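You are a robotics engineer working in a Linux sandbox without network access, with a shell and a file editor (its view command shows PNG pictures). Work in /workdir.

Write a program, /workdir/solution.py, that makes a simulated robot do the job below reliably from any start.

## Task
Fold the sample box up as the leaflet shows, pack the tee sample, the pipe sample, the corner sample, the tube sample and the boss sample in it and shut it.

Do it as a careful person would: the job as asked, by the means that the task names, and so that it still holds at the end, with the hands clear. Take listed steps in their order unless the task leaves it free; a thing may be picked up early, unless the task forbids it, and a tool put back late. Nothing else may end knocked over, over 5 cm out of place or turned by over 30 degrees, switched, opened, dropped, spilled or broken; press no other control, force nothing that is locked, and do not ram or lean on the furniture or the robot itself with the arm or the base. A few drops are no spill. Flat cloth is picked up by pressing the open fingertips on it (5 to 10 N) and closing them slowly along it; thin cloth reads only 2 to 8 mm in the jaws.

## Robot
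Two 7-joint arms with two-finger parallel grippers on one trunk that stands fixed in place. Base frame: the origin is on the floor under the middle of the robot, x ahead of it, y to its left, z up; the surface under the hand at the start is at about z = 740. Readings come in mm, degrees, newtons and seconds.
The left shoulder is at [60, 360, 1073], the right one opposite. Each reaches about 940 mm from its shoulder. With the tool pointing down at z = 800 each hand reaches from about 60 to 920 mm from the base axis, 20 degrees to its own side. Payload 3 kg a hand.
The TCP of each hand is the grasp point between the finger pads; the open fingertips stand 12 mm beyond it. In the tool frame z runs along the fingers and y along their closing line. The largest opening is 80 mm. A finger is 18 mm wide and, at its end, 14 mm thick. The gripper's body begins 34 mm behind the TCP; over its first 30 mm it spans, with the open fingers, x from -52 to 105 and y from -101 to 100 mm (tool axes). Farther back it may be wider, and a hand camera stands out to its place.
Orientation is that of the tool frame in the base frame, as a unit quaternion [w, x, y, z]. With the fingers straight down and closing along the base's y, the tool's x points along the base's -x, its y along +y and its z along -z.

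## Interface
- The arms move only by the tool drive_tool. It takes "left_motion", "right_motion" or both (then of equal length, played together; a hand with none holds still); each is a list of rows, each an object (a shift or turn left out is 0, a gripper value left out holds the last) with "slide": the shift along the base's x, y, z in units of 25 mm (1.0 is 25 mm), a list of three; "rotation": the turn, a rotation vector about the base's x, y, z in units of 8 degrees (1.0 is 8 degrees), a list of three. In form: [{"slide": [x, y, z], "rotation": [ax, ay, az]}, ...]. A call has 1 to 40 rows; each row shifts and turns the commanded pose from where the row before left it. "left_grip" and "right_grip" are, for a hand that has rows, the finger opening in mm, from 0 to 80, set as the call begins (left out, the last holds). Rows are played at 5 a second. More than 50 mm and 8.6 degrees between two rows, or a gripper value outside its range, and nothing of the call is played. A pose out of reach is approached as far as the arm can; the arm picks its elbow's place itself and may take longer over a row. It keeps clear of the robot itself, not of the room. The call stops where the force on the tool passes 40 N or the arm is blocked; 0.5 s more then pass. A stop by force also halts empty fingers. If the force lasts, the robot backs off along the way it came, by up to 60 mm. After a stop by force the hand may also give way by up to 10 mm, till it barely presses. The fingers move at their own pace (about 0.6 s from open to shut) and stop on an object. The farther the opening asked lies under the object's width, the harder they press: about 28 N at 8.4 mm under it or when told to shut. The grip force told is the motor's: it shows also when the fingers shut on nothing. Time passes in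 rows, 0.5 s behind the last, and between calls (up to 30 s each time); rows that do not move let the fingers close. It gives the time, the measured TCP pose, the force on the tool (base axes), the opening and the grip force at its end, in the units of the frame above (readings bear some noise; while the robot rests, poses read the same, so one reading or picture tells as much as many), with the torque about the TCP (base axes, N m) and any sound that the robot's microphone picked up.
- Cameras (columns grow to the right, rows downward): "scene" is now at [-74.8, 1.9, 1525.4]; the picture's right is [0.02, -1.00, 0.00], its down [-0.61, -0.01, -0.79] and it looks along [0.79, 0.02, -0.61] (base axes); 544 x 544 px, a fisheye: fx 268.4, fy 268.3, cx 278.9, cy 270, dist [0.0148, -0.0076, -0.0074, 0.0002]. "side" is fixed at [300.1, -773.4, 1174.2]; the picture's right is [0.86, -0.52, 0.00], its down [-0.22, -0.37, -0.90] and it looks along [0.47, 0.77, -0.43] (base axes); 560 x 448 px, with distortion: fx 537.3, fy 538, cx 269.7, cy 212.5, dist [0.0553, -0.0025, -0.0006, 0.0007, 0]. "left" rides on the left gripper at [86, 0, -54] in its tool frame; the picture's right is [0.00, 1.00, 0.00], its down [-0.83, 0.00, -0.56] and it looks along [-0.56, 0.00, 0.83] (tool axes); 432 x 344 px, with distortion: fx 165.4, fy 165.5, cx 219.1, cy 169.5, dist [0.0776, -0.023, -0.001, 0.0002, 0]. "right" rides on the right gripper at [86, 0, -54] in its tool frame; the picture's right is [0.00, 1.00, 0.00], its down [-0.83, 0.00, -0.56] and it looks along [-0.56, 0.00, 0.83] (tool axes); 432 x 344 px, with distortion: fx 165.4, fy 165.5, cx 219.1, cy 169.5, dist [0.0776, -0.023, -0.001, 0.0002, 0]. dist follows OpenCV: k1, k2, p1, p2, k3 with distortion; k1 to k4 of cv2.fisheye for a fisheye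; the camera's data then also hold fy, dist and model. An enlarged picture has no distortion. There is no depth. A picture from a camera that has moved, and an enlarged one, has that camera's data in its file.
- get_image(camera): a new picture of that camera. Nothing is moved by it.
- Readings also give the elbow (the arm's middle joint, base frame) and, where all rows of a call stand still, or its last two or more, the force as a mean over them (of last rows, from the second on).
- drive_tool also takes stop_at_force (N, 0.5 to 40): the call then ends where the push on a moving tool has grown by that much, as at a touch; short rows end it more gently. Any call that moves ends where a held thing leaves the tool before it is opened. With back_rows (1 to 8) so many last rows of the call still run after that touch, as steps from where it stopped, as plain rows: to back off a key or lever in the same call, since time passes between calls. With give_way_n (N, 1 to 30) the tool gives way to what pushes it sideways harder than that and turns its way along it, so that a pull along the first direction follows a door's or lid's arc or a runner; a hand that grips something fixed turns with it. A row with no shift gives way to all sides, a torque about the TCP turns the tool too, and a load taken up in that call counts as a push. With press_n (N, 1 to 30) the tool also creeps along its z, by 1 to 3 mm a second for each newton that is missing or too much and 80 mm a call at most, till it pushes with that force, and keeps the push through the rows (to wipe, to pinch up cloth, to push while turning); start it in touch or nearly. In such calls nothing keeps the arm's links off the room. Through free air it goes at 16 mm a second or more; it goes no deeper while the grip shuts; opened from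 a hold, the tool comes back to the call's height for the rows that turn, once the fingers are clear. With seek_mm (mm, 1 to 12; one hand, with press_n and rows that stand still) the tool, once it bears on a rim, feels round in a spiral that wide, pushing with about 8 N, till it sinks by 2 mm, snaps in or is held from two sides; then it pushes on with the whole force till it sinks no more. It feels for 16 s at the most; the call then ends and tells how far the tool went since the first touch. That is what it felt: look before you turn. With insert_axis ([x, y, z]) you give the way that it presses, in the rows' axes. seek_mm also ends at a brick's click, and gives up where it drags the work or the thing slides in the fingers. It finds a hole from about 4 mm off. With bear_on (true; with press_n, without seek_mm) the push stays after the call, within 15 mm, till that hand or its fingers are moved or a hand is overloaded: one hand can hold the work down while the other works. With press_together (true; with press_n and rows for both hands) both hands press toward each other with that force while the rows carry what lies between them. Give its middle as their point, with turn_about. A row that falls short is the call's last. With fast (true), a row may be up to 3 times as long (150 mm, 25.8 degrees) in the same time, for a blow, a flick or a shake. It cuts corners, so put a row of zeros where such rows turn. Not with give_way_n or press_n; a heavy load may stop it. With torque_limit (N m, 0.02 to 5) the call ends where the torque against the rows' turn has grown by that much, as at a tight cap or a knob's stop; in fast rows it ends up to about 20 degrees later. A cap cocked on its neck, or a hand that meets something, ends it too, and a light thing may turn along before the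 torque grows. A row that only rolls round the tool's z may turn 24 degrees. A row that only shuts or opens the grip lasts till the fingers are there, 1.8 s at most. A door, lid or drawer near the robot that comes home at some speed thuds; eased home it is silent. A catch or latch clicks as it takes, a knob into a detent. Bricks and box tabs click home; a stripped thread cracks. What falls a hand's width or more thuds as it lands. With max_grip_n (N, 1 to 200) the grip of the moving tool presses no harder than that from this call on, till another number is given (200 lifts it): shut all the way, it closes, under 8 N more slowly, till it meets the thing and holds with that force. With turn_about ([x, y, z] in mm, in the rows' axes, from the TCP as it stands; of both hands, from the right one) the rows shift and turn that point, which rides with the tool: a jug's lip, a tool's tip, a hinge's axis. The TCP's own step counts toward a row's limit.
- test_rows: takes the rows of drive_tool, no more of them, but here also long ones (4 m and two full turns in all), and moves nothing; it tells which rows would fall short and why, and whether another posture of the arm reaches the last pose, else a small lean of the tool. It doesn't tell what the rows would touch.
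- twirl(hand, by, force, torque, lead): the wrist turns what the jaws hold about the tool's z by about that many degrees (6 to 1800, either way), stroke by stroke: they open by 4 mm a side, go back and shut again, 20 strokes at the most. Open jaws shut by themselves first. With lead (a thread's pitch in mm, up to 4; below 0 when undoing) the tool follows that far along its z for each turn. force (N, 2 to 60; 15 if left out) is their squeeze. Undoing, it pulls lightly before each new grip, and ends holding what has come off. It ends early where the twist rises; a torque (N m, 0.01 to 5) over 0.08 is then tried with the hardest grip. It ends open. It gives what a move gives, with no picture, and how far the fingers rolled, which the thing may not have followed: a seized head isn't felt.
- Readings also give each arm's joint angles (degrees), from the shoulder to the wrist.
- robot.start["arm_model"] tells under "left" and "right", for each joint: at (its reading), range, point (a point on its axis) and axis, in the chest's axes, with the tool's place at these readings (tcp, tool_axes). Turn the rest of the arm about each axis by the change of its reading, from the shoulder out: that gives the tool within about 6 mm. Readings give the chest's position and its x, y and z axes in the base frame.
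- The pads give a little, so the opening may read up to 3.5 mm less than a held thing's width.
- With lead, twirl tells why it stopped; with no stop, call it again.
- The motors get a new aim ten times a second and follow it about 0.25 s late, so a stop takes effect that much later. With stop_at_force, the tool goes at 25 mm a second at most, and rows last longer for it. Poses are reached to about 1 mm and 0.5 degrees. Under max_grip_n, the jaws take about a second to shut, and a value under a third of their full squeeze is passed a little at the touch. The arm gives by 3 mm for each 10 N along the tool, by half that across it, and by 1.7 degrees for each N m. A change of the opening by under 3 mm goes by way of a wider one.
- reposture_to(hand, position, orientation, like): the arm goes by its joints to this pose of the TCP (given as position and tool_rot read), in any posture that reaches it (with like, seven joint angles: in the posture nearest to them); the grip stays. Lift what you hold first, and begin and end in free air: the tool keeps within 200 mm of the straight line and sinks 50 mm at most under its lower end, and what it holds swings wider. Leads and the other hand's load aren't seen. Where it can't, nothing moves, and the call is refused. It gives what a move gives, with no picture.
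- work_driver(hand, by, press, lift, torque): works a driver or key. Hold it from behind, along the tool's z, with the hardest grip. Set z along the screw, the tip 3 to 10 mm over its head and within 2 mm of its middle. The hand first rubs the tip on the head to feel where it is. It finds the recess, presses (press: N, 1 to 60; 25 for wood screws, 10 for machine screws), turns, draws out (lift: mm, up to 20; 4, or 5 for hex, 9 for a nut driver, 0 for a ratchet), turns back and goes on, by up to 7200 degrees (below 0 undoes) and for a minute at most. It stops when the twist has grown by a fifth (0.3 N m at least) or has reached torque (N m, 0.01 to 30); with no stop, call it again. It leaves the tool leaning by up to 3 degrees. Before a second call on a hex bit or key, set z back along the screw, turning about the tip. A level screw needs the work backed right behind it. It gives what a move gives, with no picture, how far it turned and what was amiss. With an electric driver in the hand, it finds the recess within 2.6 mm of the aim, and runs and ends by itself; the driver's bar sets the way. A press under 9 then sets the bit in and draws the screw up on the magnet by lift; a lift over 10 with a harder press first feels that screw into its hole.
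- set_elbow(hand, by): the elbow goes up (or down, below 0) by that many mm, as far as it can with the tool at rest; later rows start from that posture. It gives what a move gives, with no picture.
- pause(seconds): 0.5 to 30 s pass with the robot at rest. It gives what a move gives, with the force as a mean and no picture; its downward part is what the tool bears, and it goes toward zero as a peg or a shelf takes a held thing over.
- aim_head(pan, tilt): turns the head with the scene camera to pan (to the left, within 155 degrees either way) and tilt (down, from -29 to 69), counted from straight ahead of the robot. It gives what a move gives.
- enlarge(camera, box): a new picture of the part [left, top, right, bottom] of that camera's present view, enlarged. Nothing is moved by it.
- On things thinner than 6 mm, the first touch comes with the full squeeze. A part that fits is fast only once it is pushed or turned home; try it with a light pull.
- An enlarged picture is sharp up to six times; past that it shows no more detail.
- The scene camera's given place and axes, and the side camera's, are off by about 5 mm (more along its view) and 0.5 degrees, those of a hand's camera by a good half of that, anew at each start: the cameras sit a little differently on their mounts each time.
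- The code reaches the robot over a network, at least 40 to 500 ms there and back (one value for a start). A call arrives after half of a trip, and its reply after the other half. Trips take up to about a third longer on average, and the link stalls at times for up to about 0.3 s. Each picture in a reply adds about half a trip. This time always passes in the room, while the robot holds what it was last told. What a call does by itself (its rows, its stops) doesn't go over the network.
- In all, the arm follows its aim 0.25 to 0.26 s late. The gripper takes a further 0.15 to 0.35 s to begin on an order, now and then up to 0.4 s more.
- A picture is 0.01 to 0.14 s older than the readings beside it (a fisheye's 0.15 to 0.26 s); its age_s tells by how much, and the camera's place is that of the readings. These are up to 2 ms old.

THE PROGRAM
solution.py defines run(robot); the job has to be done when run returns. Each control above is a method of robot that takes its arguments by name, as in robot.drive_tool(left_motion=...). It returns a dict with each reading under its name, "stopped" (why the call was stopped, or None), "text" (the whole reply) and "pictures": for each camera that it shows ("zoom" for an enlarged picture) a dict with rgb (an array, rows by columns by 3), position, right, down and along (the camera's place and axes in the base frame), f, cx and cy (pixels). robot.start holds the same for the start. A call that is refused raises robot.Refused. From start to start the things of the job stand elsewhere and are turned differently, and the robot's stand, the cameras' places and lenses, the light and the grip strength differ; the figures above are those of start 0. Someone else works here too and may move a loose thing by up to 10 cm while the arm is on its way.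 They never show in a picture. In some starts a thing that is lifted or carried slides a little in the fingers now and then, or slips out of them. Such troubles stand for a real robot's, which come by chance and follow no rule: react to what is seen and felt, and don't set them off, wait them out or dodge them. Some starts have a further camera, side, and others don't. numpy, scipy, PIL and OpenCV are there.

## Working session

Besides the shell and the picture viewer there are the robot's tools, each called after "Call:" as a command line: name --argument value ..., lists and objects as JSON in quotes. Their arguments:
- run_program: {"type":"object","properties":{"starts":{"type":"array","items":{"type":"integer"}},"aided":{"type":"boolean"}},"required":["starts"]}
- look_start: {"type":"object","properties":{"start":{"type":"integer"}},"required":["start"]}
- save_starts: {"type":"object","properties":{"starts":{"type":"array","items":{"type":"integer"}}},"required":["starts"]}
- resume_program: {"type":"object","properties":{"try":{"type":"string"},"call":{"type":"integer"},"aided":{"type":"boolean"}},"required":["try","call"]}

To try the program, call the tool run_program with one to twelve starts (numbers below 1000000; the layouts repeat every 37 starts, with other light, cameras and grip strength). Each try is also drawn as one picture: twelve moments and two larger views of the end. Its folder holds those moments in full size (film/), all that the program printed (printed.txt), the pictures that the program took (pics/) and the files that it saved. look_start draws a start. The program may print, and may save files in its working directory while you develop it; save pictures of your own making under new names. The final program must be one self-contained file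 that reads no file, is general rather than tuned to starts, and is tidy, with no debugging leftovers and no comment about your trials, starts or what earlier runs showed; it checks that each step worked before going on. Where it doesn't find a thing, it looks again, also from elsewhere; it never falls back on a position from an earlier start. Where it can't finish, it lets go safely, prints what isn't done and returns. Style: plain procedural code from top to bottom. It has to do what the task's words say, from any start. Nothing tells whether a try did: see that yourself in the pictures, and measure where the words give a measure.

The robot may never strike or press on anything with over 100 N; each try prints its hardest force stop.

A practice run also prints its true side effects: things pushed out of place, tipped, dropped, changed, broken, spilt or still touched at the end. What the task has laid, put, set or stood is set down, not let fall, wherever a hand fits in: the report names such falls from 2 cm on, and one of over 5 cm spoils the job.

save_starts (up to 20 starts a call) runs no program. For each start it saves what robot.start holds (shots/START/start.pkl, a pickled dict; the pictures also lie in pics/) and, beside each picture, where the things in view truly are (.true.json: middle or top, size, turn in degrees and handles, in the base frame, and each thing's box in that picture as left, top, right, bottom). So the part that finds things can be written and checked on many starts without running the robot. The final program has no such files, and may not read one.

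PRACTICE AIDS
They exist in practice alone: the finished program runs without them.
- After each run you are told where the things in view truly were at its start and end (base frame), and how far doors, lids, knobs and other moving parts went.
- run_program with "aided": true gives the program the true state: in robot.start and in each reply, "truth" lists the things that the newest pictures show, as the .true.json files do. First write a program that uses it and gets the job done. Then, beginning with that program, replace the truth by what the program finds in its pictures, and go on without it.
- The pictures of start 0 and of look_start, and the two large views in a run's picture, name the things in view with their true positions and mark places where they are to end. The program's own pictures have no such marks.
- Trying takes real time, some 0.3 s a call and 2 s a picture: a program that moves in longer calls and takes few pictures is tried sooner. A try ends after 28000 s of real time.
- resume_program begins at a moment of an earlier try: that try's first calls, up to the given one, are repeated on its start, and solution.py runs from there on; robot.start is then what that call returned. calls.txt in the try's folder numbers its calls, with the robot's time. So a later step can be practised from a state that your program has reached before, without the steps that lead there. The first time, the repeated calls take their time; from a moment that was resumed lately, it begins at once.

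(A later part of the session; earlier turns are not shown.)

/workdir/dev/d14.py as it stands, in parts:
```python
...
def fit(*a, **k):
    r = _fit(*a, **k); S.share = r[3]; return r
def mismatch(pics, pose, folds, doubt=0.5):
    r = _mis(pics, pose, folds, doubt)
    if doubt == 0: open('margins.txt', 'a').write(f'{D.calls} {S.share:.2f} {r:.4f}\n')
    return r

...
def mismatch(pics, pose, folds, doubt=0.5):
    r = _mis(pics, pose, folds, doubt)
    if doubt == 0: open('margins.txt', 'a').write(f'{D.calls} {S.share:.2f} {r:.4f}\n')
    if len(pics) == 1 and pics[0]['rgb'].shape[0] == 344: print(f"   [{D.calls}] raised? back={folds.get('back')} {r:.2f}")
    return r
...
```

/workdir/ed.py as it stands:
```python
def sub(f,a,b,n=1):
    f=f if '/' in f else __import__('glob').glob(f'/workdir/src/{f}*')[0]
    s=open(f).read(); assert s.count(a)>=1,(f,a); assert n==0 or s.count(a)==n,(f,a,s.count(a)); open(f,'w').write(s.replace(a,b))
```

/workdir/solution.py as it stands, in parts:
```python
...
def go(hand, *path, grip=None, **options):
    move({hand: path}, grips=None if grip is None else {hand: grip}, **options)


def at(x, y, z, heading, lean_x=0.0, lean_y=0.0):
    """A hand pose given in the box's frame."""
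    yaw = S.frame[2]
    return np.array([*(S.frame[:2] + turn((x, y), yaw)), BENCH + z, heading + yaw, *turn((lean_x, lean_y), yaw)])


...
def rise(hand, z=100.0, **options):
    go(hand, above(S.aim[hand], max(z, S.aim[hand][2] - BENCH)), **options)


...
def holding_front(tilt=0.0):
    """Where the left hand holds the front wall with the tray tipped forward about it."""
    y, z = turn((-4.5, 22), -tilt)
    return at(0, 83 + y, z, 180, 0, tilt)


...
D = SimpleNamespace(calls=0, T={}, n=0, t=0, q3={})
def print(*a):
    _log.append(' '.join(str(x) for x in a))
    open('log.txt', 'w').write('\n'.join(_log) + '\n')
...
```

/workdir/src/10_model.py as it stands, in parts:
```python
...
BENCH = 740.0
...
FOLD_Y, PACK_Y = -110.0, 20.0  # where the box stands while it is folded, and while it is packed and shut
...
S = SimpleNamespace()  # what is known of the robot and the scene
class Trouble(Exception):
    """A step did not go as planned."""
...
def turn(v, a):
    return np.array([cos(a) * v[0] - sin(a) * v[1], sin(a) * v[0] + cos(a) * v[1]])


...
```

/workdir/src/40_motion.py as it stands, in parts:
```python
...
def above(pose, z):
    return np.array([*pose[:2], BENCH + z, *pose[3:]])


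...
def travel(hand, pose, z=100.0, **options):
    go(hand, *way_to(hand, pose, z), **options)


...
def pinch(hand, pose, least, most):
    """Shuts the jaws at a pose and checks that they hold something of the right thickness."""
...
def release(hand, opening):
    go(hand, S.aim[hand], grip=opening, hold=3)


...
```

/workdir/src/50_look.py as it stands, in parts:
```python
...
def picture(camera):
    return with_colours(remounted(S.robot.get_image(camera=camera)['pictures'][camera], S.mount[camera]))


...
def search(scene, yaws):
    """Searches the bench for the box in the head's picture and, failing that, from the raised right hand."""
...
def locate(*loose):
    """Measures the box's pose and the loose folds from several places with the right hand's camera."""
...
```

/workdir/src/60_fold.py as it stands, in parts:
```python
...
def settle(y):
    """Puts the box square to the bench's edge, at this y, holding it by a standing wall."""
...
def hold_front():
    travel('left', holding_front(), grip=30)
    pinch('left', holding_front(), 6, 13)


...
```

```bash
cd /workdir && for s in 119 121 122; do d=runs/078_start$s; echo == $d; grep -A8 '## folding the back' $d/log.txt | head -9; grep -B2 -A2 '## shutting' $d/log.txt; sed -n 3,16p $d/trace.txt; done 2>&1 | cut -c1-200; for s in 119 121; do grep -A8 '## folding the back' runs/077_start$s/log.txt | cut -c1-200;  sed -n 13,30p runs/077_start$s/trace.txt | cut -c1-200; done
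```

```text
== runs/078_start119
## folding the back wall up call 235 t=526
   [239] box [ 546. -113.   -0.] err [-1.5 -1.1 -0.5] 0.86 b=1/-0
   [250] box [549.  18.   0.] err [-1.5 -1.   0.2] 0.86 b=1/-0
   [259] raised? back=90 0.05
   [259] raised? back=0.5036469090024529 0.55
   [272] box [550.  17.   0.] err [-1.4 -0.7  0.2] 0.82 b=1/-0
## creasing the flap call 272 t=614
   [276] box [549.  17.   0.] err [-1.7 -0.7  0.3] 0.83 b=1/-0 f=0/1
   [297] box [550.  18.   0.] err [-0.9  0.1  0.2] 0.81 b=0/-1 f=52/54
   [459] packed ['tube', 'tee', 'pipe', 'boss', 'corner'] area 8085
       fw=90 iw=100 lbe=90 lfe=90 ls=90 rbe=90 rfe=90 rs=89 wt=79 lidz -740.0
## shutting the lid call 459 t=1006
   [459] shut False ns=89 fs=90 nbe=90 fbe=90 nfe=90 ffe=90 f=90 r=79 i=100 b=1 f=53 fw=98 nw=92 || fw=90 iw=100 lbe=90 lfe=90 ls=90 rbe=90 rfe=90 rs=89 wt=79
   [486] stopped in row 10 (right hand): the force on the tool passed its limit at 45 N (the readings are from after the stop); the commanded pose is now the measured one
[461] r[  87. -230.  110.] F[ 0. -0. -0.] w44 | llw=97 lf=54 rlw=91 box[ 2. -0. -0.] t0 lidz 3
[463] l[ 0. 79. 21.] F[ 0.  1. -0.] w30 | llw=97 lf=54 box[ 2. -0. -0.] t0 lidz 3
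[465] l[ 0. 79. 21.] F[-2.  0.  2.] w9 | llw=97 lf=54 box[ 2. -0. -0.] t0 lidz 3
[467] r[  86. -231.   27.] F[-0.  0.  0.] w44 | llw=97 lf=54 box[ 2. -0. -0.] t0 lidz 3
[469] r[  87. -231.   27.] F[ 1. -2.  0.] w2 | llw=90 lf=54 box[ 1. -0. -0.] t0 lidz 3
[471] r[  88. -161.  130.] F[ 1. -3. -0.] w2 | llw=90 l=3 lf=54 box[ 1.  1. -0.] t0 lidz 98
[473] r[  87. -214.   73.] F[ 0. -3.  1.] w2 | llw=90 l=6 lf=54 box[ 1. -0. -0.] t0 lidz 43
[475] r[  87. -214.   73.] F[ 0. -1. -0.] w44 | llw=90 lf=53 box[ 1. -1. -0.] t0 lidz 2
[477] r[  87. -213.  171.] F[-1.  0. -0.] w44 | llw=90 box[ 1. -1. -0.] t0 lidz -740
[479] r[  -2. -346.   12.] F[-0. -0.  0.] w0 | lf=53 rlw=91 box[ 2. -0. -0.] t0 lidz 2
[481] r[  3. -92. 185.] F[-0. -1.  1.] w0 | l=65 lf=65 rlw=91 box[3. 1. 1.] t0 lidz 106
[483] l[ 0. 78. 22.] F[-1.  1.  0.] w30 | l=65 lf=65 rlw=91 box[3. 1. 1.] t0 lidz 106
[485] l[ -1. 260. 129.] F[ 1. -0.  0.] w30 | bw=34 llw=90 l=66 lf=65 rlw=91 box[3. 1. 1.] t0 lidz 106
[487] r[  4. -14. 177.] F[ 1. -1.  5.] w0 | bw=36 llw=91 l=78 lf=65 rlw=91 box[ 7. 38.  1.] t0 lidz 102
== runs/078_start121
## folding the back wall up call 246 t=606
   [250] box [ 446. -114.   -1.] err [-0.7  0.3  0.3] 0.81 b=1/0
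   [261] box [450.  22.  -0.] err [-1.3  0.7 -0.1] 0.84 b=1/0
   [270] raised? back=90 0.05
   [270] raised? back=0.6314454979566556 0.57
   [283] box [450.  22.  -0.] err [-0.9 -0.1 -0.2] 0.84 b=1/-0
## creasing the flap call 283 t=702
   [287] box [450.  22.  -0.] err [-1.  -0.4 -0.1] 0.85 b=2/-0 f=0/1
   [304] reposture_to right [ -24.   14.   11.  129.   -4.   38. -100.]
   [471] packed ['pipe', 'tee', 'tube', 'corner', 'boss'] area 8463
       fw=90 iw=97 lbe=90 lfe=90 ls=90 rbe=90 rfe=90 rs=89 wt=82 lidz -740.0
## shutting the lid call 471 t=1148
   [471] shut False ns=88 fs=90 nbe=90 fbe=90 nfe=90 ffe=90 f=90 r=79 i=100 b=1 f=55 fw=99 nw=92 || fw=90 iw=97 lbe=90 lfe=90 ls=90 rbe=90 rfe=90 rs=89 wt=82
   [498] stopped in row 9 (right hand): the force on the tool passed its limit at 47 N (the readings are from after the stop); the commanded pose is now the measured one
[473] r[  87. -231.  111.] F[ 0. -0. -0.] w44 | llw=98 lf=55 rlw=92 box[ 1.  0. -0.] t0 lidz 2
[475] l[-1. 79. 23.] F[ 0.  0. -0.] w29 | llw=98 lf=55 box[ 1.  0. -0.] t0 lidz 2
[477] l[-0. 79. 23.] F[0. 2. 2.] w9 | llw=98 lf=55 box[ 1.  0. -0.] t0 lidz 2
[479] r[  86. -231.   26.] F[ 0.  0. -0.] w44 | llw=98 lf=55 box[ 1.  0. -0.] t0 lidz 2
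[481] r[  87. -232.   27.] F[ 1. -3.  1.] w3 | llw=90 lf=55 box[ 0.  0. -0.] t0 lidz 2
[483] r[  87. -162.  130.] F[ 1. -2.  0.] w3 | llw=91 l=5 lf=55 box[ 0.  1. -0.] t0 lidz 97
[485] r[  87. -215.   73.] F[-1.  1.  0.] w3 | llw=90 l=8 lf=55 box[ 0.  0. -0.] t0 lidz 42
[487] r[  87. -215.   73.] F[0. 0. 0.] w44 | llw=90 lf=55 box[ 0.  0. -0.] t0 lidz 2
[489] r[  87. -215.  169.] F[-0.  0.  0.] w44 | llw=90 box[ 0.  0. -0.] t0 lidz -740
[491] r[   0. -346.   11.] F[-0. -0. -0.] w0 | llw=90 lf=55 rlw=92 box[ 0.  0. -0.] t0 lidz 2
[493] r[  1. -93. 184.] F[0. 0. 2.] w0 | llw=90 l=66 lf=66 rlw=92 box[ 0.  1. -0.] t0 lidz 106
[495] l[-1. 79. 23.] F[ 0.  0. -1.] w30 | llw=90 l=66 lf=66 rlw=92 box[ 0.  1. -0.] t0 lidz 106
[497] l[ -1. 259. 130.] F[1. 1. 0.] w30 | bw=34 llw=90 l=66 lf=66 rlw=92 box[ 0.  1. -0.] t0 lidz 105
[499] r[  4. -16. 178.] F[-0. -2.  3.] w2 | bw=38 llw=90 l=77 lf=66 rlw=92 box[ 5. 35. -0.] t0 lidz 103
== runs/078_start122
## folding the back wall up call 266 t=585
   [270] box [ 606. -110.    0.] err [ 0.6 -0.   0.3] 0.86 b=1/-0
   [281] box [602.  21.  -0.] err [ 0.1  0.6 -0.2] 0.86 b=0/-0
   [290] raised? back=90 0.06
   [290] raised? back=0.48020054144718705 0.53
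   [303] box [602.  22.  -0.] err [-0.2  0.6 -0.1] 0.86 b=1/0
## creasing the flap call 303 t=673
   [307] box [602.  22.  -0.] err [-0.1  0.5 -0.2] 0.89 b=1/0 f=0/1
   [329] box [603.  21.  -0.] err [ 0.5  0.3 -0.1] 0.85 b=0/0 f=55/55
   [509] packed ['corner', 'tube', 'pipe', 'tee', 'boss'] area 8480
       fw=90 iw=97 lbe=90 lfe=90 ls=90 rbe=90 rfe=90 rs=89 wt=82 lidz -740.0
## shutting the lid call 509 t=1104
   [509] shut False ns=88 fs=90 nbe=90 fbe=90 nfe=90 ffe=90 f=90 r=79 i=100 f=53 fw=97 nw=93 || fw=90 iw=97 lbe=90 lfe=90 ls=90 rbe=90 rfe=90 rs=89 wt=82
   [536] stopped in row 11 (right hand): the force on the tool passed its limit at 42 N (the readings are from after the stop); the commanded pose is now the measured one
[511] r[  87. -233.  110.] F[ 1. -1. -0.] w44 | llw=97 lf=55 rlw=92 box[-0. -1.  0.] t0 lidz 2
[513] l[-0. 80. 22.] F[ 1. -0.  1.] w30 | llw=97 lf=55 box[-0. -1.  0.] t0 lidz 2
[515] l[-0. 80. 22.] F[ 0. -1.  1.] w9 | llw=97 lf=55 box[-0.  1.  0.] t0 lidz 2
[517] r[  86. -233.   26.] F[ 1. -0.  0.] w44 | llw=97 lf=55 box[-0.  1.  0.] t0 lidz 2
[519] r[  86. -233.   26.] F[ 0. -0. -0.] w3 | llw=90 lf=55 box[-0.  2.  0.] t0 lidz 2
[521] r[  87. -164.  131.] F[ 0. -2.  1.] w3 | llw=90 l=5 lf=55 box[-0.  2.  0.] t0 lidz 95
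[523] r[  87. -215.   73.] F[ 2. -4.  2.] w3 | llw=90 l=5 lf=55 box[-0.  3.  0.] t0 lidz 42
[525] r[  86. -214.   73.] F[0. 0. 0.] w44 | llw=90 lf=55 box[-0.  1.  0.] t0 lidz 2
[527] r[  86. -213.  169.] F[0. 0. 0.] w44 | llw=90 box[-0.  1.  0.] t0 lidz -740
[529] r[  -0. -344.   13.] F[ 0. -0.  0.] w0 | llw=90 lf=55 rlw=92 box[-0.  1.  0.] t0 lidz 2
[531] r[ -1. -90. 185.] F[ 1. -1.  1.] w0 | llw=90 l=66 lf=66 rlw=92 box[-0.  2.  0.] t0 lidz 106
[533] l[ 1. 78. 22.] F[0. 0. 0.] w30 | llw=90 l=66 lf=66 rlw=92 box[-0.  2.  0.] t0 lidz 106
[535] l[  0. 258. 130.] F[ 1. -0. -0.] w30 | bw=35 llw=90 l=66 lf=66 rlw=92 box[-0.  2.  0.] t0 lidz 106
[537] r[  6. -12. 176.] F[ 2. -2.  4.] w0 | bw=37 llw=91 l=77 lf=66 rlw=92 box[ 6. 40.  0.] t0 lidz 102
## folding the back wall up call 251 t=579
   [255] box [ 544. -110.   -1.] err [-1.7 -0.2 -0.1] 0.82 b=0/-0
   [266] box [550.  21.   0.] err [-1.5 -1.2  0.3] 0.83 
   [275] raised? back=90 0.05
   [275] raised? back=0 0.56
   [288] box [550.  20.   0.] err [-1.3 -0.6  0.1] 0.67 b=0/2
## creasing the flap call 288 t=668
   [292] box [550.  20.  -0.] err [-1.3 -0.7 -0.3] 0.69 f=10/1
   [314] box [550.  21.  -0.] err [-2.2  0.  -0. ] 0.63 f=57/54
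[531] r[ -1. -91. 185.] F[ 0. -0.  1.] w0 | llw=90 l=11 lf=46 rlw=97 box[ 1. -1.  0.] t0 lidz 129
[533] l[-1. 78. 23.] F[ 1. -1.  0.] w30 | llw=90 l=11 lf=46 rlw=97 box[ 1. -1.  0.] t0 lidz 129
[535] l[ -1. 260. 130.] F[ 0.  0. -0.] w30 | bw=84 llw=90 l=10 lf=46 rlw=97 box[ 1. -1.  0.] t0 lidz 129
[537] r[ -0.  -5. 153.] F[0. 0. 1.] w0 | bw=90 llw=90 l=40 lf=46 rlw=97 box[ 1. -1.  0.] t0 lidz 111
[539] r[  0. -39. 133.] F[ 0. -1.  0.] w80 | bw=90 llw=90 l=40 lf=46 rlw=97 box[ 1. -1.  0.] t0 lidz 111
[541] r[  1. -54.  60.] F[ 1. -1.  2.] w80 | bw=90 llw=90 l=67 rlw=97 box[ 1. -1.  0.] t0 lidz 82
[543] l[ -2. 104. 119.] F[0. 0. 0.] w0 | bw=90 llw=90 l=67 lf=46 rlw=97 box[ 1. -1.  0.] t0 lidz 82
[545] l[ 1. 74. 74.] F[ 0.  2. -0.] w0 | bw=85 l=73 lf=95 box[ 1. -1.  0.] t0 lidz 80
[547] l[-0. 76. 61.] F[-0.  2.  0.] w0 r[  0. -51.  47.] F[ 0. -2.  4.] w80 | bw=87 l=83 lf=92 box[ 1. -1.  0.] t0 lidz 66
[549] l[ -0. 260. 131.] F[-1. -0. -0.] w0 | bw=87 llw=90 l=83 lf=92 rlw=96 box[ 1. -1.  0.] t0 lidz 66
[551] r[  0. -49.  34.] F[-0. -2.  3.] w80 | bw=88 llw=90 l=92 lf=88 rlw=96 box[1. 0. 0.] t0 lidz 53
[553] r[  1. -53.  46.] F[-0. -0.  0.] w80 | bw=88 llw=90 l=92 lf=88 rlw=96 box[1. 0. 0.] t0 lidz 53
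[555] r[  0. -52. 200.] F[ 0. -1.  0.] w80 | bw=88 llw=90 l=92 rlw=96 box[1. 0. 0.] t0 lidz 53
## folding the back wall up call 243 t=605
   [247] box [ 447. -112.   -0.] err [-0.7 -0.1  0.5] 0.80 b=0/0
   [258] box [449.  21.  -0.] err [-1.5 -0.2 -0.1] 0.84 
   [267] raised? back=90 0.05
   [267] raised? back=0 0.56
   [280] box [450.  21.   1.] err [-1.2 -0.3  0.5] 0.68 b=0/3
## creasing the flap call 280 t=705
   [284] box [450.  21.   0.] err [-1.4 -0.1  0.2] 0.65 f=9/1
   [302] reposture_to right [ -18.   14.    5.  128.   -2.   39. -102.]
[505] r[ -1. -92. 184.] F[-0. -0.  0.] w0 | llw=90 l=11 lf=47 rlw=99 box[ 2. -0.  0.] t0 lidz 129
[507] l[-0. 78. 21.] F[-0.  0. -0.] w30 | llw=90 l=11 lf=47 rlw=99 box[ 2. -0.  0.] t0 lidz 129
[509] l[ -1. 260. 130.] F[ 1. -1. -1.] w30 | bw=84 llw=90 l=10 lf=47 rlw=99 box[ 2. -0.  0.] t0 lidz 129
[511] r[ -1.  -6. 152.] F[-1. -2. -1.] w0 | bw=90 llw=90 l=40 lf=47 rlw=99 box[ 2. -0.  0.] t0 lidz 111
[513] r[ -2. -40. 132.] F[-0. -0.  2.] w80 | bw=90 llw=90 l=40 lf=47 rlw=99 box[ 2. -0.  0.] t0 lidz 111
[515] r[ -1. -54.  59.] F[ 0. -1.  1.] w80 | bw=90 llw=90 l=67 rlw=99 box[ 2. -0.  0.] t0 lidz 81
[517] l[ -1. 105. 118.] F[ 0. -0. -0.] w0 | bw=90 l=67 lf=47 rlw=99 box[ 2. -0.  0.] t0 lidz 82
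[519] l[-0. 73. 76.] F[0. 4. 0.] w0 | bw=85 l=73 lf=97 box[ 2. -0.  0.] t0 lidz 80
[521] l[-1. 77. 60.] F[0. 1. 0.] w0 r[ -1. -51.  47.] F[ 1. -2.  4.] w80 | bw=87 l=83 lf=92 box[ 2. -1.  0.] t0 lidz 67
[523] l[ -1. 260. 130.] F[ 0.  0. -0.] w0 | bw=87 llw=90 l=83 lf=92 rlw=98 box[ 2. -1.  0.] t0 lidz 66
[525] r[ -1. -49.  33.] F[ 1. -2.  3.] w80 | bw=88 llw=90 l=93 lf=87 rlw=98 box[ 2. -0.  0.] t0 lidz 51
[527] r[ -2. -52.  45.] F[ 0.  1. -1.] w80 | bw=88 llw=90 l=93 lf=87 rlw=98 box[ 2. -0.  0.] t0 lidz 51
[529] r[ -1. -52. 199.] F[0. 0. 0.] w80 | bw=88 llw=90 l=93 rlw=98 box[ 2. -0.  0.] t0 lidz 51
```

```bash
cd /workdir && grep -A40 '## folding the back' runs/077_start101/log.txt | cut -c1-200 | head -50; for s in 119 121 122; do grep -A40 '## folding the back' runs/077_start$s/log.txt | grep -E 'box|##' | cut -c1-160 | head -16; done; cat t21.py
```

```text
## folding the back wall up call 265 t=609
   [269] box [ 606. -109.   -0.] err [-0.1  0.4  0.5] 0.85 b=0/0
   [280] box [601.  21.   0.] err [-0.5  0.5  0.1] 0.86 
   [289] raised? back=90 0.05
   [289] raised? back=0 0.57
   [302] box [603.  21.   0.] err [-0.4  0.5  0.2] 0.67 b=0/4
## creasing the flap call 302 t=704
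   [306] box [603.  22.   0.] err [-0.4  1.   0.2] 0.60 f=10/1
   [327] box [603.  21.   0.] err [-0.5  1.3  0.2] 0.63 f=65/58
## creasing the far wing call 327 t=766
   [331] box [605.  21.   0.] err [0.7 1.4 0.4] 0.64 fw=13/0
   [354] box [604.  20.   0.] err [0.2 0.9 0.3] 0.65 fw=88/96
## creasing the near wing call 354 t=839
   [358] box [603.  20.   0.] err [-1.2  1.3  0.2] 0.66 nw=21/0 fw=84/96
   [374] box [606.  20.   0.] err [-0.1  1.5  0.2] 0.64 f=69/58 nw=80/91 fw=85/96
   [386] reposture_to right [ -20.   15.    4.  126.   -2.   39. -106.]
   [388] reposture_to left [ -3.  12.   4. 131.  -1.  38. -88.]
   [392] box [606.  20.   0.] err [0.4 1.4 0.3] 0.63 f=69/58 nw=82/98 fw=84/96
   [408] box [606.  20.   0.] err [0.4 0.8 0.2] 0.62 f=71/58 nw=81/98 fw=83/96
   [424] box [607.  20.   0.] err [0.6 1.3 0. ] 0.64 f=71/58 nw=80/98 fw=82/96
Not done: creasing the near wing, and the steps after it.
t=1052
## folding the back wall up call 251 t=579
   [255] box [ 544. -110.   -1.] err [-1.7 -0.2 -0.1] 0.82 b=0/-0
   [266] box [550.  21.   0.] err [-1.5 -1.2  0.3] 0.83 
   [288] box [550.  20.   0.] err [-1.3 -0.6  0.1] 0.67 b=0/2
## creasing the flap call 288 t=668
   [292] box [550.  20.  -0.] err [-1.3 -0.7 -0.3] 0.69 f=10/1
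   [314] box [550.  21.  -0.] err [-2.2  0.  -0. ] 0.63 f=57/54
## creasing the far wing call 314 t=727
   [318] box [551.  21.   0.] err [-1.1 -0.1  0.1] 0.68 fw=11/0
   [340] box [551.  20.  -0.] err [-1.1 -0.9 -0. ] 0.66 fw=89/96
## creasing the near wing call 340 t=796
   [344] box [550.  20.  -0.] err [-2.1 -0.6 -0.1] 0.67 nw=20/0
   [361] box [552.  21.  -0.] err [-1.2 -0.4 -0.1] 0.65 nw=81/91
   [376] box [553.  21.  -0.] err [-1.2 -0.1 -0. ] 0.63 nw=81/94 fw=86/96
   [392] box [553.  21.  -0.] err [-2.1  0.2 -0.1] 0.64 nw=88/97 fw=84/96
## packing the samples call 392 t=948
## folding the back wall up call 243 t=605
   [247] box [ 447. -112.   -0.] err [-0.7 -0.1  0.5] 0.80 b=0/0
   [258] box [449.  21.  -0.] err [-1.5 -0.2 -0.1] 0.84 
   [280] box [450.  21.   1.] err [-1.2 -0.3  0.5] 0.68 b=0/3
## creasing the flap call 280 t=705
   [284] box [450.  21.   0.] err [-1.4 -0.1  0.2] 0.65 f=9/1
   [307] box [450.  22.  -0.] err [-0.3  0.8 -0.3] 0.65 f=61/55
## creasing the far wing call 307 t=774
   [311] box [450.  22.  -0.] err [ 0.1  0.9 -0.3] 0.64 fw=12/0
   [333] box [449.  22.  -0.] err [-0.8  0.7 -0.5] 0.62 fw=89/97
## creasing the near wing call 333 t=848
   [337] box [449.  22.  -0.] err [-1.2  0.9 -0.4] 0.65 nw=20/0 fw=88/97
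   [353] box [450.  22.  -0.] err [-0.7  0.8 -0.3] 0.64 nw=80/94 fw=87/97
   [368] box [450.  22.  -0.] err [-1.8  0.9 -0.3] 0.62 f=65/55 nw=90/99 fw=85/97
## packing the samples call 368 t=960
   [372] box [450.  22.  -0.] err [-1.9  0.9 -0.3] 0.62 f=65/55 fw=85/97
## folding the back wall up call 253 t=566
   [257] box [ 603. -110.    1.] err [-0.   1.  -0.5] 0.84 b=0/0
   [268] box [601.  20.   0.] err [-0.3  0.3  0.1] 0.84 
   [290] box [601.  21.   0.] err [0.  0.3 0.3] 0.76 b=0/1
## creasing the flap call 290 t=656
   [294] box [601.  21.   0.] err [-0.  -0.1  0.5] 0.77 f=7/1
   [317] box [602.  21.   0.] err [1.  1.5 0.2] 0.70 f=57/55
## creasing the far wing call 317 t=720
   [321] box [602.  21.   0.] err [0.8 1.4 0.2] 0.72 fw=0/0
   [344] box [602.  20.   0.] err [0.  0.7 0.2] 0.68 fw=91/98
## creasing the near wing call 344 t=788
   [348] box [602.  20.   0.] err [0.2 0.6 0.2] 0.75 nw=10/0
   [364] box [604.  20.   0.] err [-0.6  1.5  0.1] 0.68 nw=89/91
## packing the samples call 364 t=843
   [368] box [605.  20.   0.] err [-0.   1.2  0.1] 0.68 
   [383] box [605.  20.   0.] err [-0.2  1.2  0.1] 0.69 
import sys,glob,pickle,re,numpy as np,cv2,time
G={}; exec(''.join(open(f).read() for f in sorted(glob.glob('src/*.py'))),G); globals().update({k:G[k] for k in ('fit','mismatch','with_colours','remounted','search_box','wrap','turn')})
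def load(f):
    d=pickle.load(open(f,'rb')); p=dict(d['pic'],rgb=cv2.imread(f[:-3]+'png')[...,::-1])
    return with_colours(remounted(p,d['state']['mount']['scene'])),d
for run in sys.argv[1:]:
    log=open(run+'/log.txt').read()
    for n in [int(m) for m in re.findall(r'\[(\d+)\] shut',log)][1:3]:
        fz=[f for f in sorted(glob.glob(run+'/p*_scenez.pkl')) if int(f[-15:-11])<=n][-1]
        fs=[f for f in sorted(glob.glob(run+'/p*_scene.pkl')) if int(f[-14:-10])<=n][-1]
        (pic,dz),(scene,ds)=load(fz),load(fs); st=dz['state']; T={**ds['truth'],**dz['truth']}
        tb=np.array([*T['sample box']['centre'][:2],wrap(T['sample box']['yaw']-180)])
        out=f"{run[-3:]} {n} moved {(tb-st['box']).round()} true b={T.get('back wall',{}).get('now',np.nan):.0f} l={T.get('lid',{}).get('now',np.nan):.0f}"
        F,pose=dict(st['folds']),st['box']; t=time.time()
        guesses=[{**F,'back':90,'lid':90,'flap':90}]+[{**F,'back':b,'lid':l} for b in range(0,81,10) for l in range(0,81,10)]
        for k in range(3):
            folds=min(guesses,key=lambda f:mismatch([pic],pose,f))
            pose,folds,_,share=fit([pic],pose,folds,('back','lid'))
            out+=f" | e{(pose-tb).round()} b{folds['back']:.0f} l{folds['lid']:.0f} s{share:.2f} m{mismatch([pic],pose,folds,0):.3f}"
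            if share>0.5: break
            p=search_box(scene,folds,pose[:2],pose[2]+np.arange(-20,21,4))
            if p is not None: pose=p
        print(out, f'{time.time()-t:.1f}s')
```

```bash
cd /workdir
python3 - <<'E'
from ed import sub
sub('60', """    go('right', at(0, -231, 20, 270), at(0, -270, 10, 270), mm=15)
    go('left', holding_front(6), holding_front(12), mm=4, deg=2.5, hold=15)
    go('left', holding_front(6), holding_front(), mm=4, deg=2.5)
    rise('right', mm=15)
""", """    go('right', at(0, -231, 20, 270), mm=15)
    go('right', at(0, -170, 8, 270), at(0, -170, 4, 270), mm=10, hold=25)
    rise('right', mm=15)
""")
E
grep -n "231\|-170, 8" -r runs/077_start119/*.py 2>/dev/null | head; ls runs/077_start119 | head -30; sed -n '/^def back_wall/,/^def crease_flap/p' runs/077_start119/solution.py 2>/dev/null
```

```text
897:    travel('right', at(0, -231, 200, 270), 200)
898:    go('right', at(0, -231, 20, 270), mm=15)
899:    go('right', at(0, -170, 8, 270), at(0, -170, 4, 270), mm=10, hold=25)
at_0001.pkl
at_0013.pkl
at_0065.pkl
at_0122.pkl
at_0157.pkl
at_0186.pkl
at_0220.pkl
at_0251.pkl
at_0288.pkl
at_0314.pkl
at_0340.pkl
at_0392.pkl
at_0509.pkl
calls.txt
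film
film.png
log.txt
margins.txt
p0003_scene.pkl
p0003_scene.png
p0005_right.pkl
p0005_right.png
p0007_right.pkl
p0007_right.png
p0009_right.pkl
p0009_right.png
p0011_right.pkl
p0011_right.png
p0013_right.pkl
p0013_right.png
def back_wall():
    """Folds the back wall up. It springs back, and the lid is laid on the bench for its wings to be folded."""
    settle(PACK_Y)
    travel('right', at(0, -380, 130, 270, 0, -32), 165, grip=0)
    hold_front()
    if S.folds['back'] < LID_DOWN:
        raise_back()
    travel('right', at(0, -231, 200, 270), 200)
    go('right', at(0, -231, 20, 270), mm=15)
    go('right', at(0, -170, 8, 270), at(0, -170, 4, 270), mm=10, hold=25)
    rise('right', mm=15)
    release('left', 30)
    rise('left')


def crease_flap():
```

```bash
cd /workdir && python3 - <<'E'
from ed import sub
sub('60', '''def shut_lid():
    """Raises the back wall, lowers the lid with its wings inside and tucks the flap in."""
    def lifting(angle):
        y, z = turn((150, 22), angle)
        return at(86.8, -81.5 - y, 1.5 + z, 270, 0, angle - 10)

    def raising''', '''def lift_lid():
    """Lifts the lid by its far wing, so that it stays far enough off the bench for a finger to get under it."""
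    def lifting(angle):
        y, z = turn((150, 22), angle)
        return at(86.8, -81.5 - y, 1.5 + z, 270, 0, angle - 10)

    S.folds['lid'] = 0
    locate('back')
    settle(PACK_Y)
    wing = lifting(max(0, S.folds['back']))
    travel('right', above(wing, wing[2] - BENCH + 75), grip=44)
    hold_front()
    go('right', wing, mm=20)
    pinch('right', wing, 1.2, 5)
    go('right', *[lifting(angle) for angle in range(15, 51, 5)], mm=15, hold=15)
    go('right', *[lifting(angle) for angle in range(45, 19, -5)], mm=15)
    release('right', 44)
    rise('right', 170)
    pics = [picture('right')]
    if min(range(0, 31, 3), key=lambda angle: mismatch(pics, S.box, {**S.folds, 'back': angle})) < 6:
        raise Trouble('the lid sank back onto the bench')


def shut_lid():
    """Stands the back wall up, lowers the lid with its wings inside and tucks the flap in."""
    def raising''')
sub('60', '''    flat = S.folds['back'] < 30
    depth, first = (16, 10) if flat else (34, 30)
    if flat:
        settle(PACK_Y)
        wing = lifting(max(0, S.folds['back']))
        travel('right', above(wing, 110), grip=44)
        hold_front()
        go('right', wing, mm=20)
        pinch('right', wing, 1.2, 5)
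        S.folds['lid'] = 0
        go('right', *[lifting(angle) for angle in range(10, 51, 5)], mm=15, hold=10)
        go('right', *[lifting(angle) for angle in range(45, 19, -5)], mm=15)
        release('right', 44)
        rise('right', 170)
''', '''    flat = S.folds['back'] + S.folds.get('lid', 0) < 30
    depth, first = (16, 10) if flat else (34, 20)
    if flat:
        lift_lid()
''')
sub('90', '''    folds = min(guesses, key=lambda folds: mismatch([pic], S.box, folds))
    pose, folds, _, share = fit([pic], S.box, folds, ('back', 'lid'))
    S.folds.update(back=folds['back'], lid=folds['lid'])
    return share > 0.5 and folds['back'] > 80 and folds['back'] + folds['lid'] > 173
''', '''    for moved in (False, True):
        start = search(scene, S.box[2] + np.arange(-20, 21, 4)) if moved else S.box
        folds = min(guesses, key=lambda folds: mismatch([pic], start, folds))
        pose, folds, _, share = fit([pic], start, folds, ('back', 'lid'))
        S.folds.update(back=max(0, folds['back']), lid=folds['lid'])
        if share > 0.5:
            if np.linalg.norm((pose - S.box)[:2]) > 8:
                S.box = S.frame = pose
            return folds['back'] > 80 and folds['back'] + folds['lid'] > 173
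    raise Trouble('the box does not look as it should')
''')
E
cat mock.py; cat mk2.sh; cat dev/d4.py | tail -20
```

```text
"""Kinematic mock: runs solution.py offline, only to catch Python errors."""
import sys,os,pickle,runpy,numpy as np,cv2,time
from scipy.spatial.transform import Rotation as R
os.makedirs('/tmp/mock',exist_ok=True); os.chdir('/tmp/mock')
G={}; exec(open('/workdir/solution.py').read(),G)
st=pickle.load(open('/workdir/shots/17/start.pkl','rb')); L=pickle.load(open('/workdir/layouts.pkl','rb'))[17]
W=dict(box=np.array([*L['box'],L['yaw']-180.]),folds={},held=None)
SAM={k:np.array([*p,20.]) for k,p in zip(('tee','pipe','corner','tube','boss'),L['samples'])}
SIZE=dict(tee=(25,19,(200,190,40)),pipe=(23,23,None),corner=(25,17,(60,90,220)),tube=(27,18,(40,170,60)),boss=(20,20,None))
WID=dict(tee=4.8,pipe=41,corner=4,tube=30,boss=17)
class Robot:
    class Refused(Exception): pass
    def __init__(s):
        s.start=st; s.t=0; s.p={h:np.array(st[h+'_position']) for h in('left','right')}; s.R={h:R.from_quat([0,1,0,0]) for h in s.p}; s.w={h:80. for h in s.p}
    def reply(s,text=''):
        r=dict(t=s.t,text=text,stopped=None)
        for h in s.p:
            x,y,z,w=s.R[h].as_quat()
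            r.update({h+'_position':s.p[h].tolist(),h+'_tool_rot':[w,x,y,z],h+'_force':[0,0,30.*(s.p[h][2]<759.5)],h+'_gripper_width':s.w[h],h+'_joint angles':[0,0,40*(int(s.t)%7==0),90,0,50,0],h+'_finger_force':0,h+'_wrist_torque':[0,0,0]})
        return r
    def aim_head(s,**k): return s.reply()
    def pause(s,**k): return s.reply()
    def reposture_to(s,**k): return s.reply()
    def drive_tool(s,**k):
        for h in s.p:
            if h+'_grip' in k:
                s.w[h]=k[h+'_grip']; assert 0<=s.w[h]<=80
                if h=='left' and s.w[h]>0: W['held']=None
                if s.w[h]==0 and s.p[h][2]<800:
                    near=[n for n in SAM if np.linalg.norm(SAM[n][:2]-s.p[h][:2])<22]
                    s.w[h]=WID[near[0]] if near and h=='left' else 9 if h=='left' and W['folds'].get('inner') else 2.5
                    if near and h=='left': W['held']=near[0]
            rows=k.get(h+'_motion',[]); assert len(rows)<=40
            for r in rows:
                assert np.linalg.norm(r['slide'])<=2 and np.linalg.norm(r['rotation'])<=8.6/8,r
                s.p[h]=s.p[h]+25*np.array(r['slide']); s.R[h]=R.from_rotvec(8*np.array(r['rotation']),degrees=True)*s.R[h]
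        if W['held']: SAM[W['held']][:2]=s.p['left'][:2]
        s.t+=1
        return s.reply('heard: click, click' if k.get('max_grip_n') else '')
    def camera(s,c):
        pic={k:v for k,v in st['pictures'][c].items()}
        if c!='scene':
            A=s.R[c].as_matrix(); pic.update(position=s.p[c]+A@[86,0,-54],right=A@[0,1,0],down=A@[-.829,0,-.559],along=A@[-.559,0,.829])
        return pic
    def draw(s,pic):
        im=np.zeros(pic['rgb'].shape,np.uint8)+100
        def poly(P,col):
            P=np.array(P,float); P=P[(P-pic['position'])@pic['along']>20]
            if len(P)>2: cv2.fillConvexPoly(im,cv2.convexHull((G['project'](pic,P)*8).astype(np.int32)),col,cv2.LINE_8,3)
        for x in np.arange(L['edge'],1200,50):
            for y in range(-800,550,50): poly([(x+a,y+b,740) for a in(0,50) for b in(0,50)],(70,120,125))
        for r in G['shape'](W['box'],W['folds']): poly(r.reshape(-1,3),(170,130,85))
        if not W['folds'].get('lid'):
          for n,p in SAM.items():
            a,b,col=SIZE[n]; f=lambda u,v:(*(p[:2]+G['turn']((u,v),p[2])),745)
            poly([f(a*np.cos(t),a*np.sin(t)) for t in np.arange(0,6.3,.3)] if n=='pipe' else [f(u,v) for u in(-a,a) for v in(-b,b)],(105,105,110))
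            if col: poly([f(u,v) for u in(8,17) for v in(-13,-4)],col)
        return dict(pic,rgb=im)
    def get_image(s,camera): return dict(t=s.t,pictures={camera:s.draw(s.camera(camera))})
    def enlarge(s,camera,box):
        pic=s.camera(camera); assert box[2]>box[0] and box[3]>box[1]
        k=pic['rgb'].shape[1]/max(box[2]-box[0],box[3]-box[1])/1.2
        z=dict(pic,f=pic['f']*k,fy=pic['fy']*k,cx=(pic['cx']-box[0])*k,cy=(pic['cy']-box[1])*k)
        return dict(t=s.t,pictures={'zoom':s.draw(z)})
def hook(name,before=None,after=None):
    f=G[name]
    def g(*a,**k):
        if before: before(*a)
        r=f(*a,**k)
        if after: after(*a)
        return r
    G[name]=g
F=W['folds']; S=G['S']
hook('hover',after=lambda h,x,y,*a:(x,y)==(0,-10) and W['box'].__setitem__(0,L['edge']+108))
hook('hook_side',after=lambda:F.update({'near side':82})); hook('carry_box',after=lambda *a:W.update(box=S.box.copy()))
hook('fold_over',after=lambda h,c,way,l,*a:F.update({{(0,51.5):'far side',(180,51.5):'near side',(270,42.9):'flap',(0,43.2):'far wing',(180,43.2):'near wing'}[way,l]:{51.5:82,42.9:59,43.2:94}[l]}))
hook('twist_ear',after=lambda h,n:F.update({n:90})); hook('seat_tabs',before=lambda:F.update(front=90,rim=79,inner=100))
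hook('raise_back',before=lambda:F.update(back=90,lid=14),after=lambda:F.update(back=0,lid=0))
hook('shut_lid',after=lambda:F.update(back=90,lid=90,flap=90))
t=time.time(); G['run'](Robot()); print('mock time',round(time.time()-t))
if '_log' in G: print(''.join(open('log.txt').readlines()[-int((sys.argv+[6])[1]):]))
#!/bin/bash
# mk2.sh                       -> final solution.py
# mk2.sh dev/x.py [at_N.pkl]   -> with the dev wrapper (and resume state); env STOP="step name"
cd /workdir
if [ -z "$1" ]; then cat src/*.py > solution.py; else cat src/*.py dev/spy.py $1 > solution.py; fi
if [ -n "$2" ]; then python3 -c "
import pickle
b=open('$2','rb').read(); open('solution.py','a').write('RESUME = pickle.loads('+repr(b)+')\n'); print('resume at call',pickle.loads(b)['calls'])"; fi
if [ -n "$STOP" ]; then echo "STOP = '$STOP'" >> solution.py; fi
python3 -m py_compile solution.py && wc -l solution.py
python3 -m pyflakes solution.py 2>/dev/null | head
        vars(S).update(RESUME['state']); D.calls += RESUME['calls']; RESUME = None
    pickle.dump(dict(what=what, calls=D.calls, state={k: v for k, v in state().items() if k not in ('room', 'inside')}), open(f'at_{D.calls:04d}.pkl', 'wb'))
    print(f'## {what} call {D.calls} t={D.t:.0f}')
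    if what == STOP: raise Trouble('dev stop')
    _until(done, act, what, tries)
def run(robot):
    spy = Spy(robot)
    if RESUME: spy.aim_head = lambda **kw: robot.start
    try: _run(spy)
    except Exception: print(traceback.format_exc()[-900:])
    print(f't={D.t:.0f}')
    spy.get_image(camera='left')
STOP = None; RESUME = None
_move2 = move
def move(paths, *a, **kw):
    _move2(paths, *a, **kw)
    if len(paths) == 2 and D.tracing and 'bw' in D.tracing and int(S.edge) % 2 and not getattr(D, 'forced', 0):
        D.forced = 1
        go('right', S.aim['right'] + [0, -10, 25, 0, 0, 0], mm=5)
        raise Trouble('forced')
```

```bash
cd /workdir && python3 t21.py runs/078_start1{01,12,13,19,21,22} 2>&1 | cut -c1-220; grep -l "shut False.*l=" runs/0[5-7]*/log.txt | head -20
```

```text
101 531 moved [ 5. 34.  1.] true b=nan l=nan | e[-3. -1.  0.] b-3 l41 s0.73 m0.010 0.5s
101 543 moved [ 5. 34.  1.] true b=nan l=nan | e[-3. -1. -0.] b-3 l41 s0.73 m0.010 0.5s
112 555 moved [ 3. 33.  0.] true b=nan l=nan | e[-1. -2. -0.] b-7 l50 s0.76 m0.016 0.4s
112 566 moved [ 3. 43.  0.] true b=nan l=nan | e[-1. -2. -1.] b-7 l50 s0.76 m0.015 0.4s
113 523 moved [ 5. 35.  0.] true b=nan l=nan | e[-4. -1. -0.] b-7 l50 s0.73 m0.019 0.4s
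113 535 moved [ 5. 35.  0.] true b=nan l=nan | e[-4. -1. -0.] b-7 l50 s0.73 m0.019 0.4s
119 493 moved [ 7. 38.  1.] true b=nan l=nan | e[-3. -4. -1.] b-6 l47 s0.61 m0.029 0.4s
119 504 moved [ 6. 47. -0.] true b=nan l=nan | e[ -2. -20.  -0.] b-7 l54 s0.31 m0.092 | e[-2. -5. -0.] b-4 l44 s0.58 m0.031 1.1s
121 505 moved [ 5. 35. -0.] true b=nan l=nan | e[-5. -0.  0.] b-6 l43 s0.73 m0.017 0.5s
121 518 moved [ 5. 35. -0.] true b=nan l=nan | e[-5. -0.  0.] b-6 l43 s0.73 m0.017 0.4s
122 544 moved [ 5. 40.  0.] true b=nan l=nan | e[ -3. -26.   1.] b-4 l55 s0.41 m0.145 | e[-4. -1.  1.] b7 l33 s0.62 m0.061 1.0s
122 559 moved [ 5. 45.  0.] true b=nan l=nan | e[ -3. -34.   0.] b-3 l57 s0.44 m0.185 | e[-4. -2.  0.] b-3 l42 s0.75 m0.023 1.1s
runs/053_start6/log.txt
runs/060_start0/log.txt
runs/060_start12/log.txt
runs/078_start101/log.txt
runs/078_start112/log.txt
runs/078_start113/log.txt
runs/078_start114/log.txt
runs/078_start115/log.txt
runs/078_start116/log.txt
runs/078_start117/log.txt
runs/078_start118/log.txt
runs/078_start119/log.txt
runs/078_start120/log.txt
runs/078_start121/log.txt
runs/078_start122/log.txt
```

```bash
cd /workdir && sed -i "s/^hook('shut_lid',after/hook('release',after=lambda h,w:w==44 and S.folds.get('lid')==0 and F.update(back=13))\nhook('shut_lid',after/" mock.py && cat > dev/d15.py <<'E'
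E
cp dev/d14.py dev/d15.py && python3 - <<'E'
s=open('/workdir/dev/d15.py').read()
s=s.replace('''print(f"   [{D.calls}] raised? back={folds.get('back')} {r:.2f}")''','''open('raised.txt', 'a').write(f"[{D.calls}] back={folds.get('back'):.0f} {r:.3f}\\n")''')
open('/workdir/dev/d15.py','w').write(s)
E
./mk2.sh && python3 mock.py 2; awk 'length>120' solution.py; ./mk2.sh dev/d15.py
```

```text
1249 solution.py
The box is folded, packed and shut.
mock time 20
1393 solution.py
```

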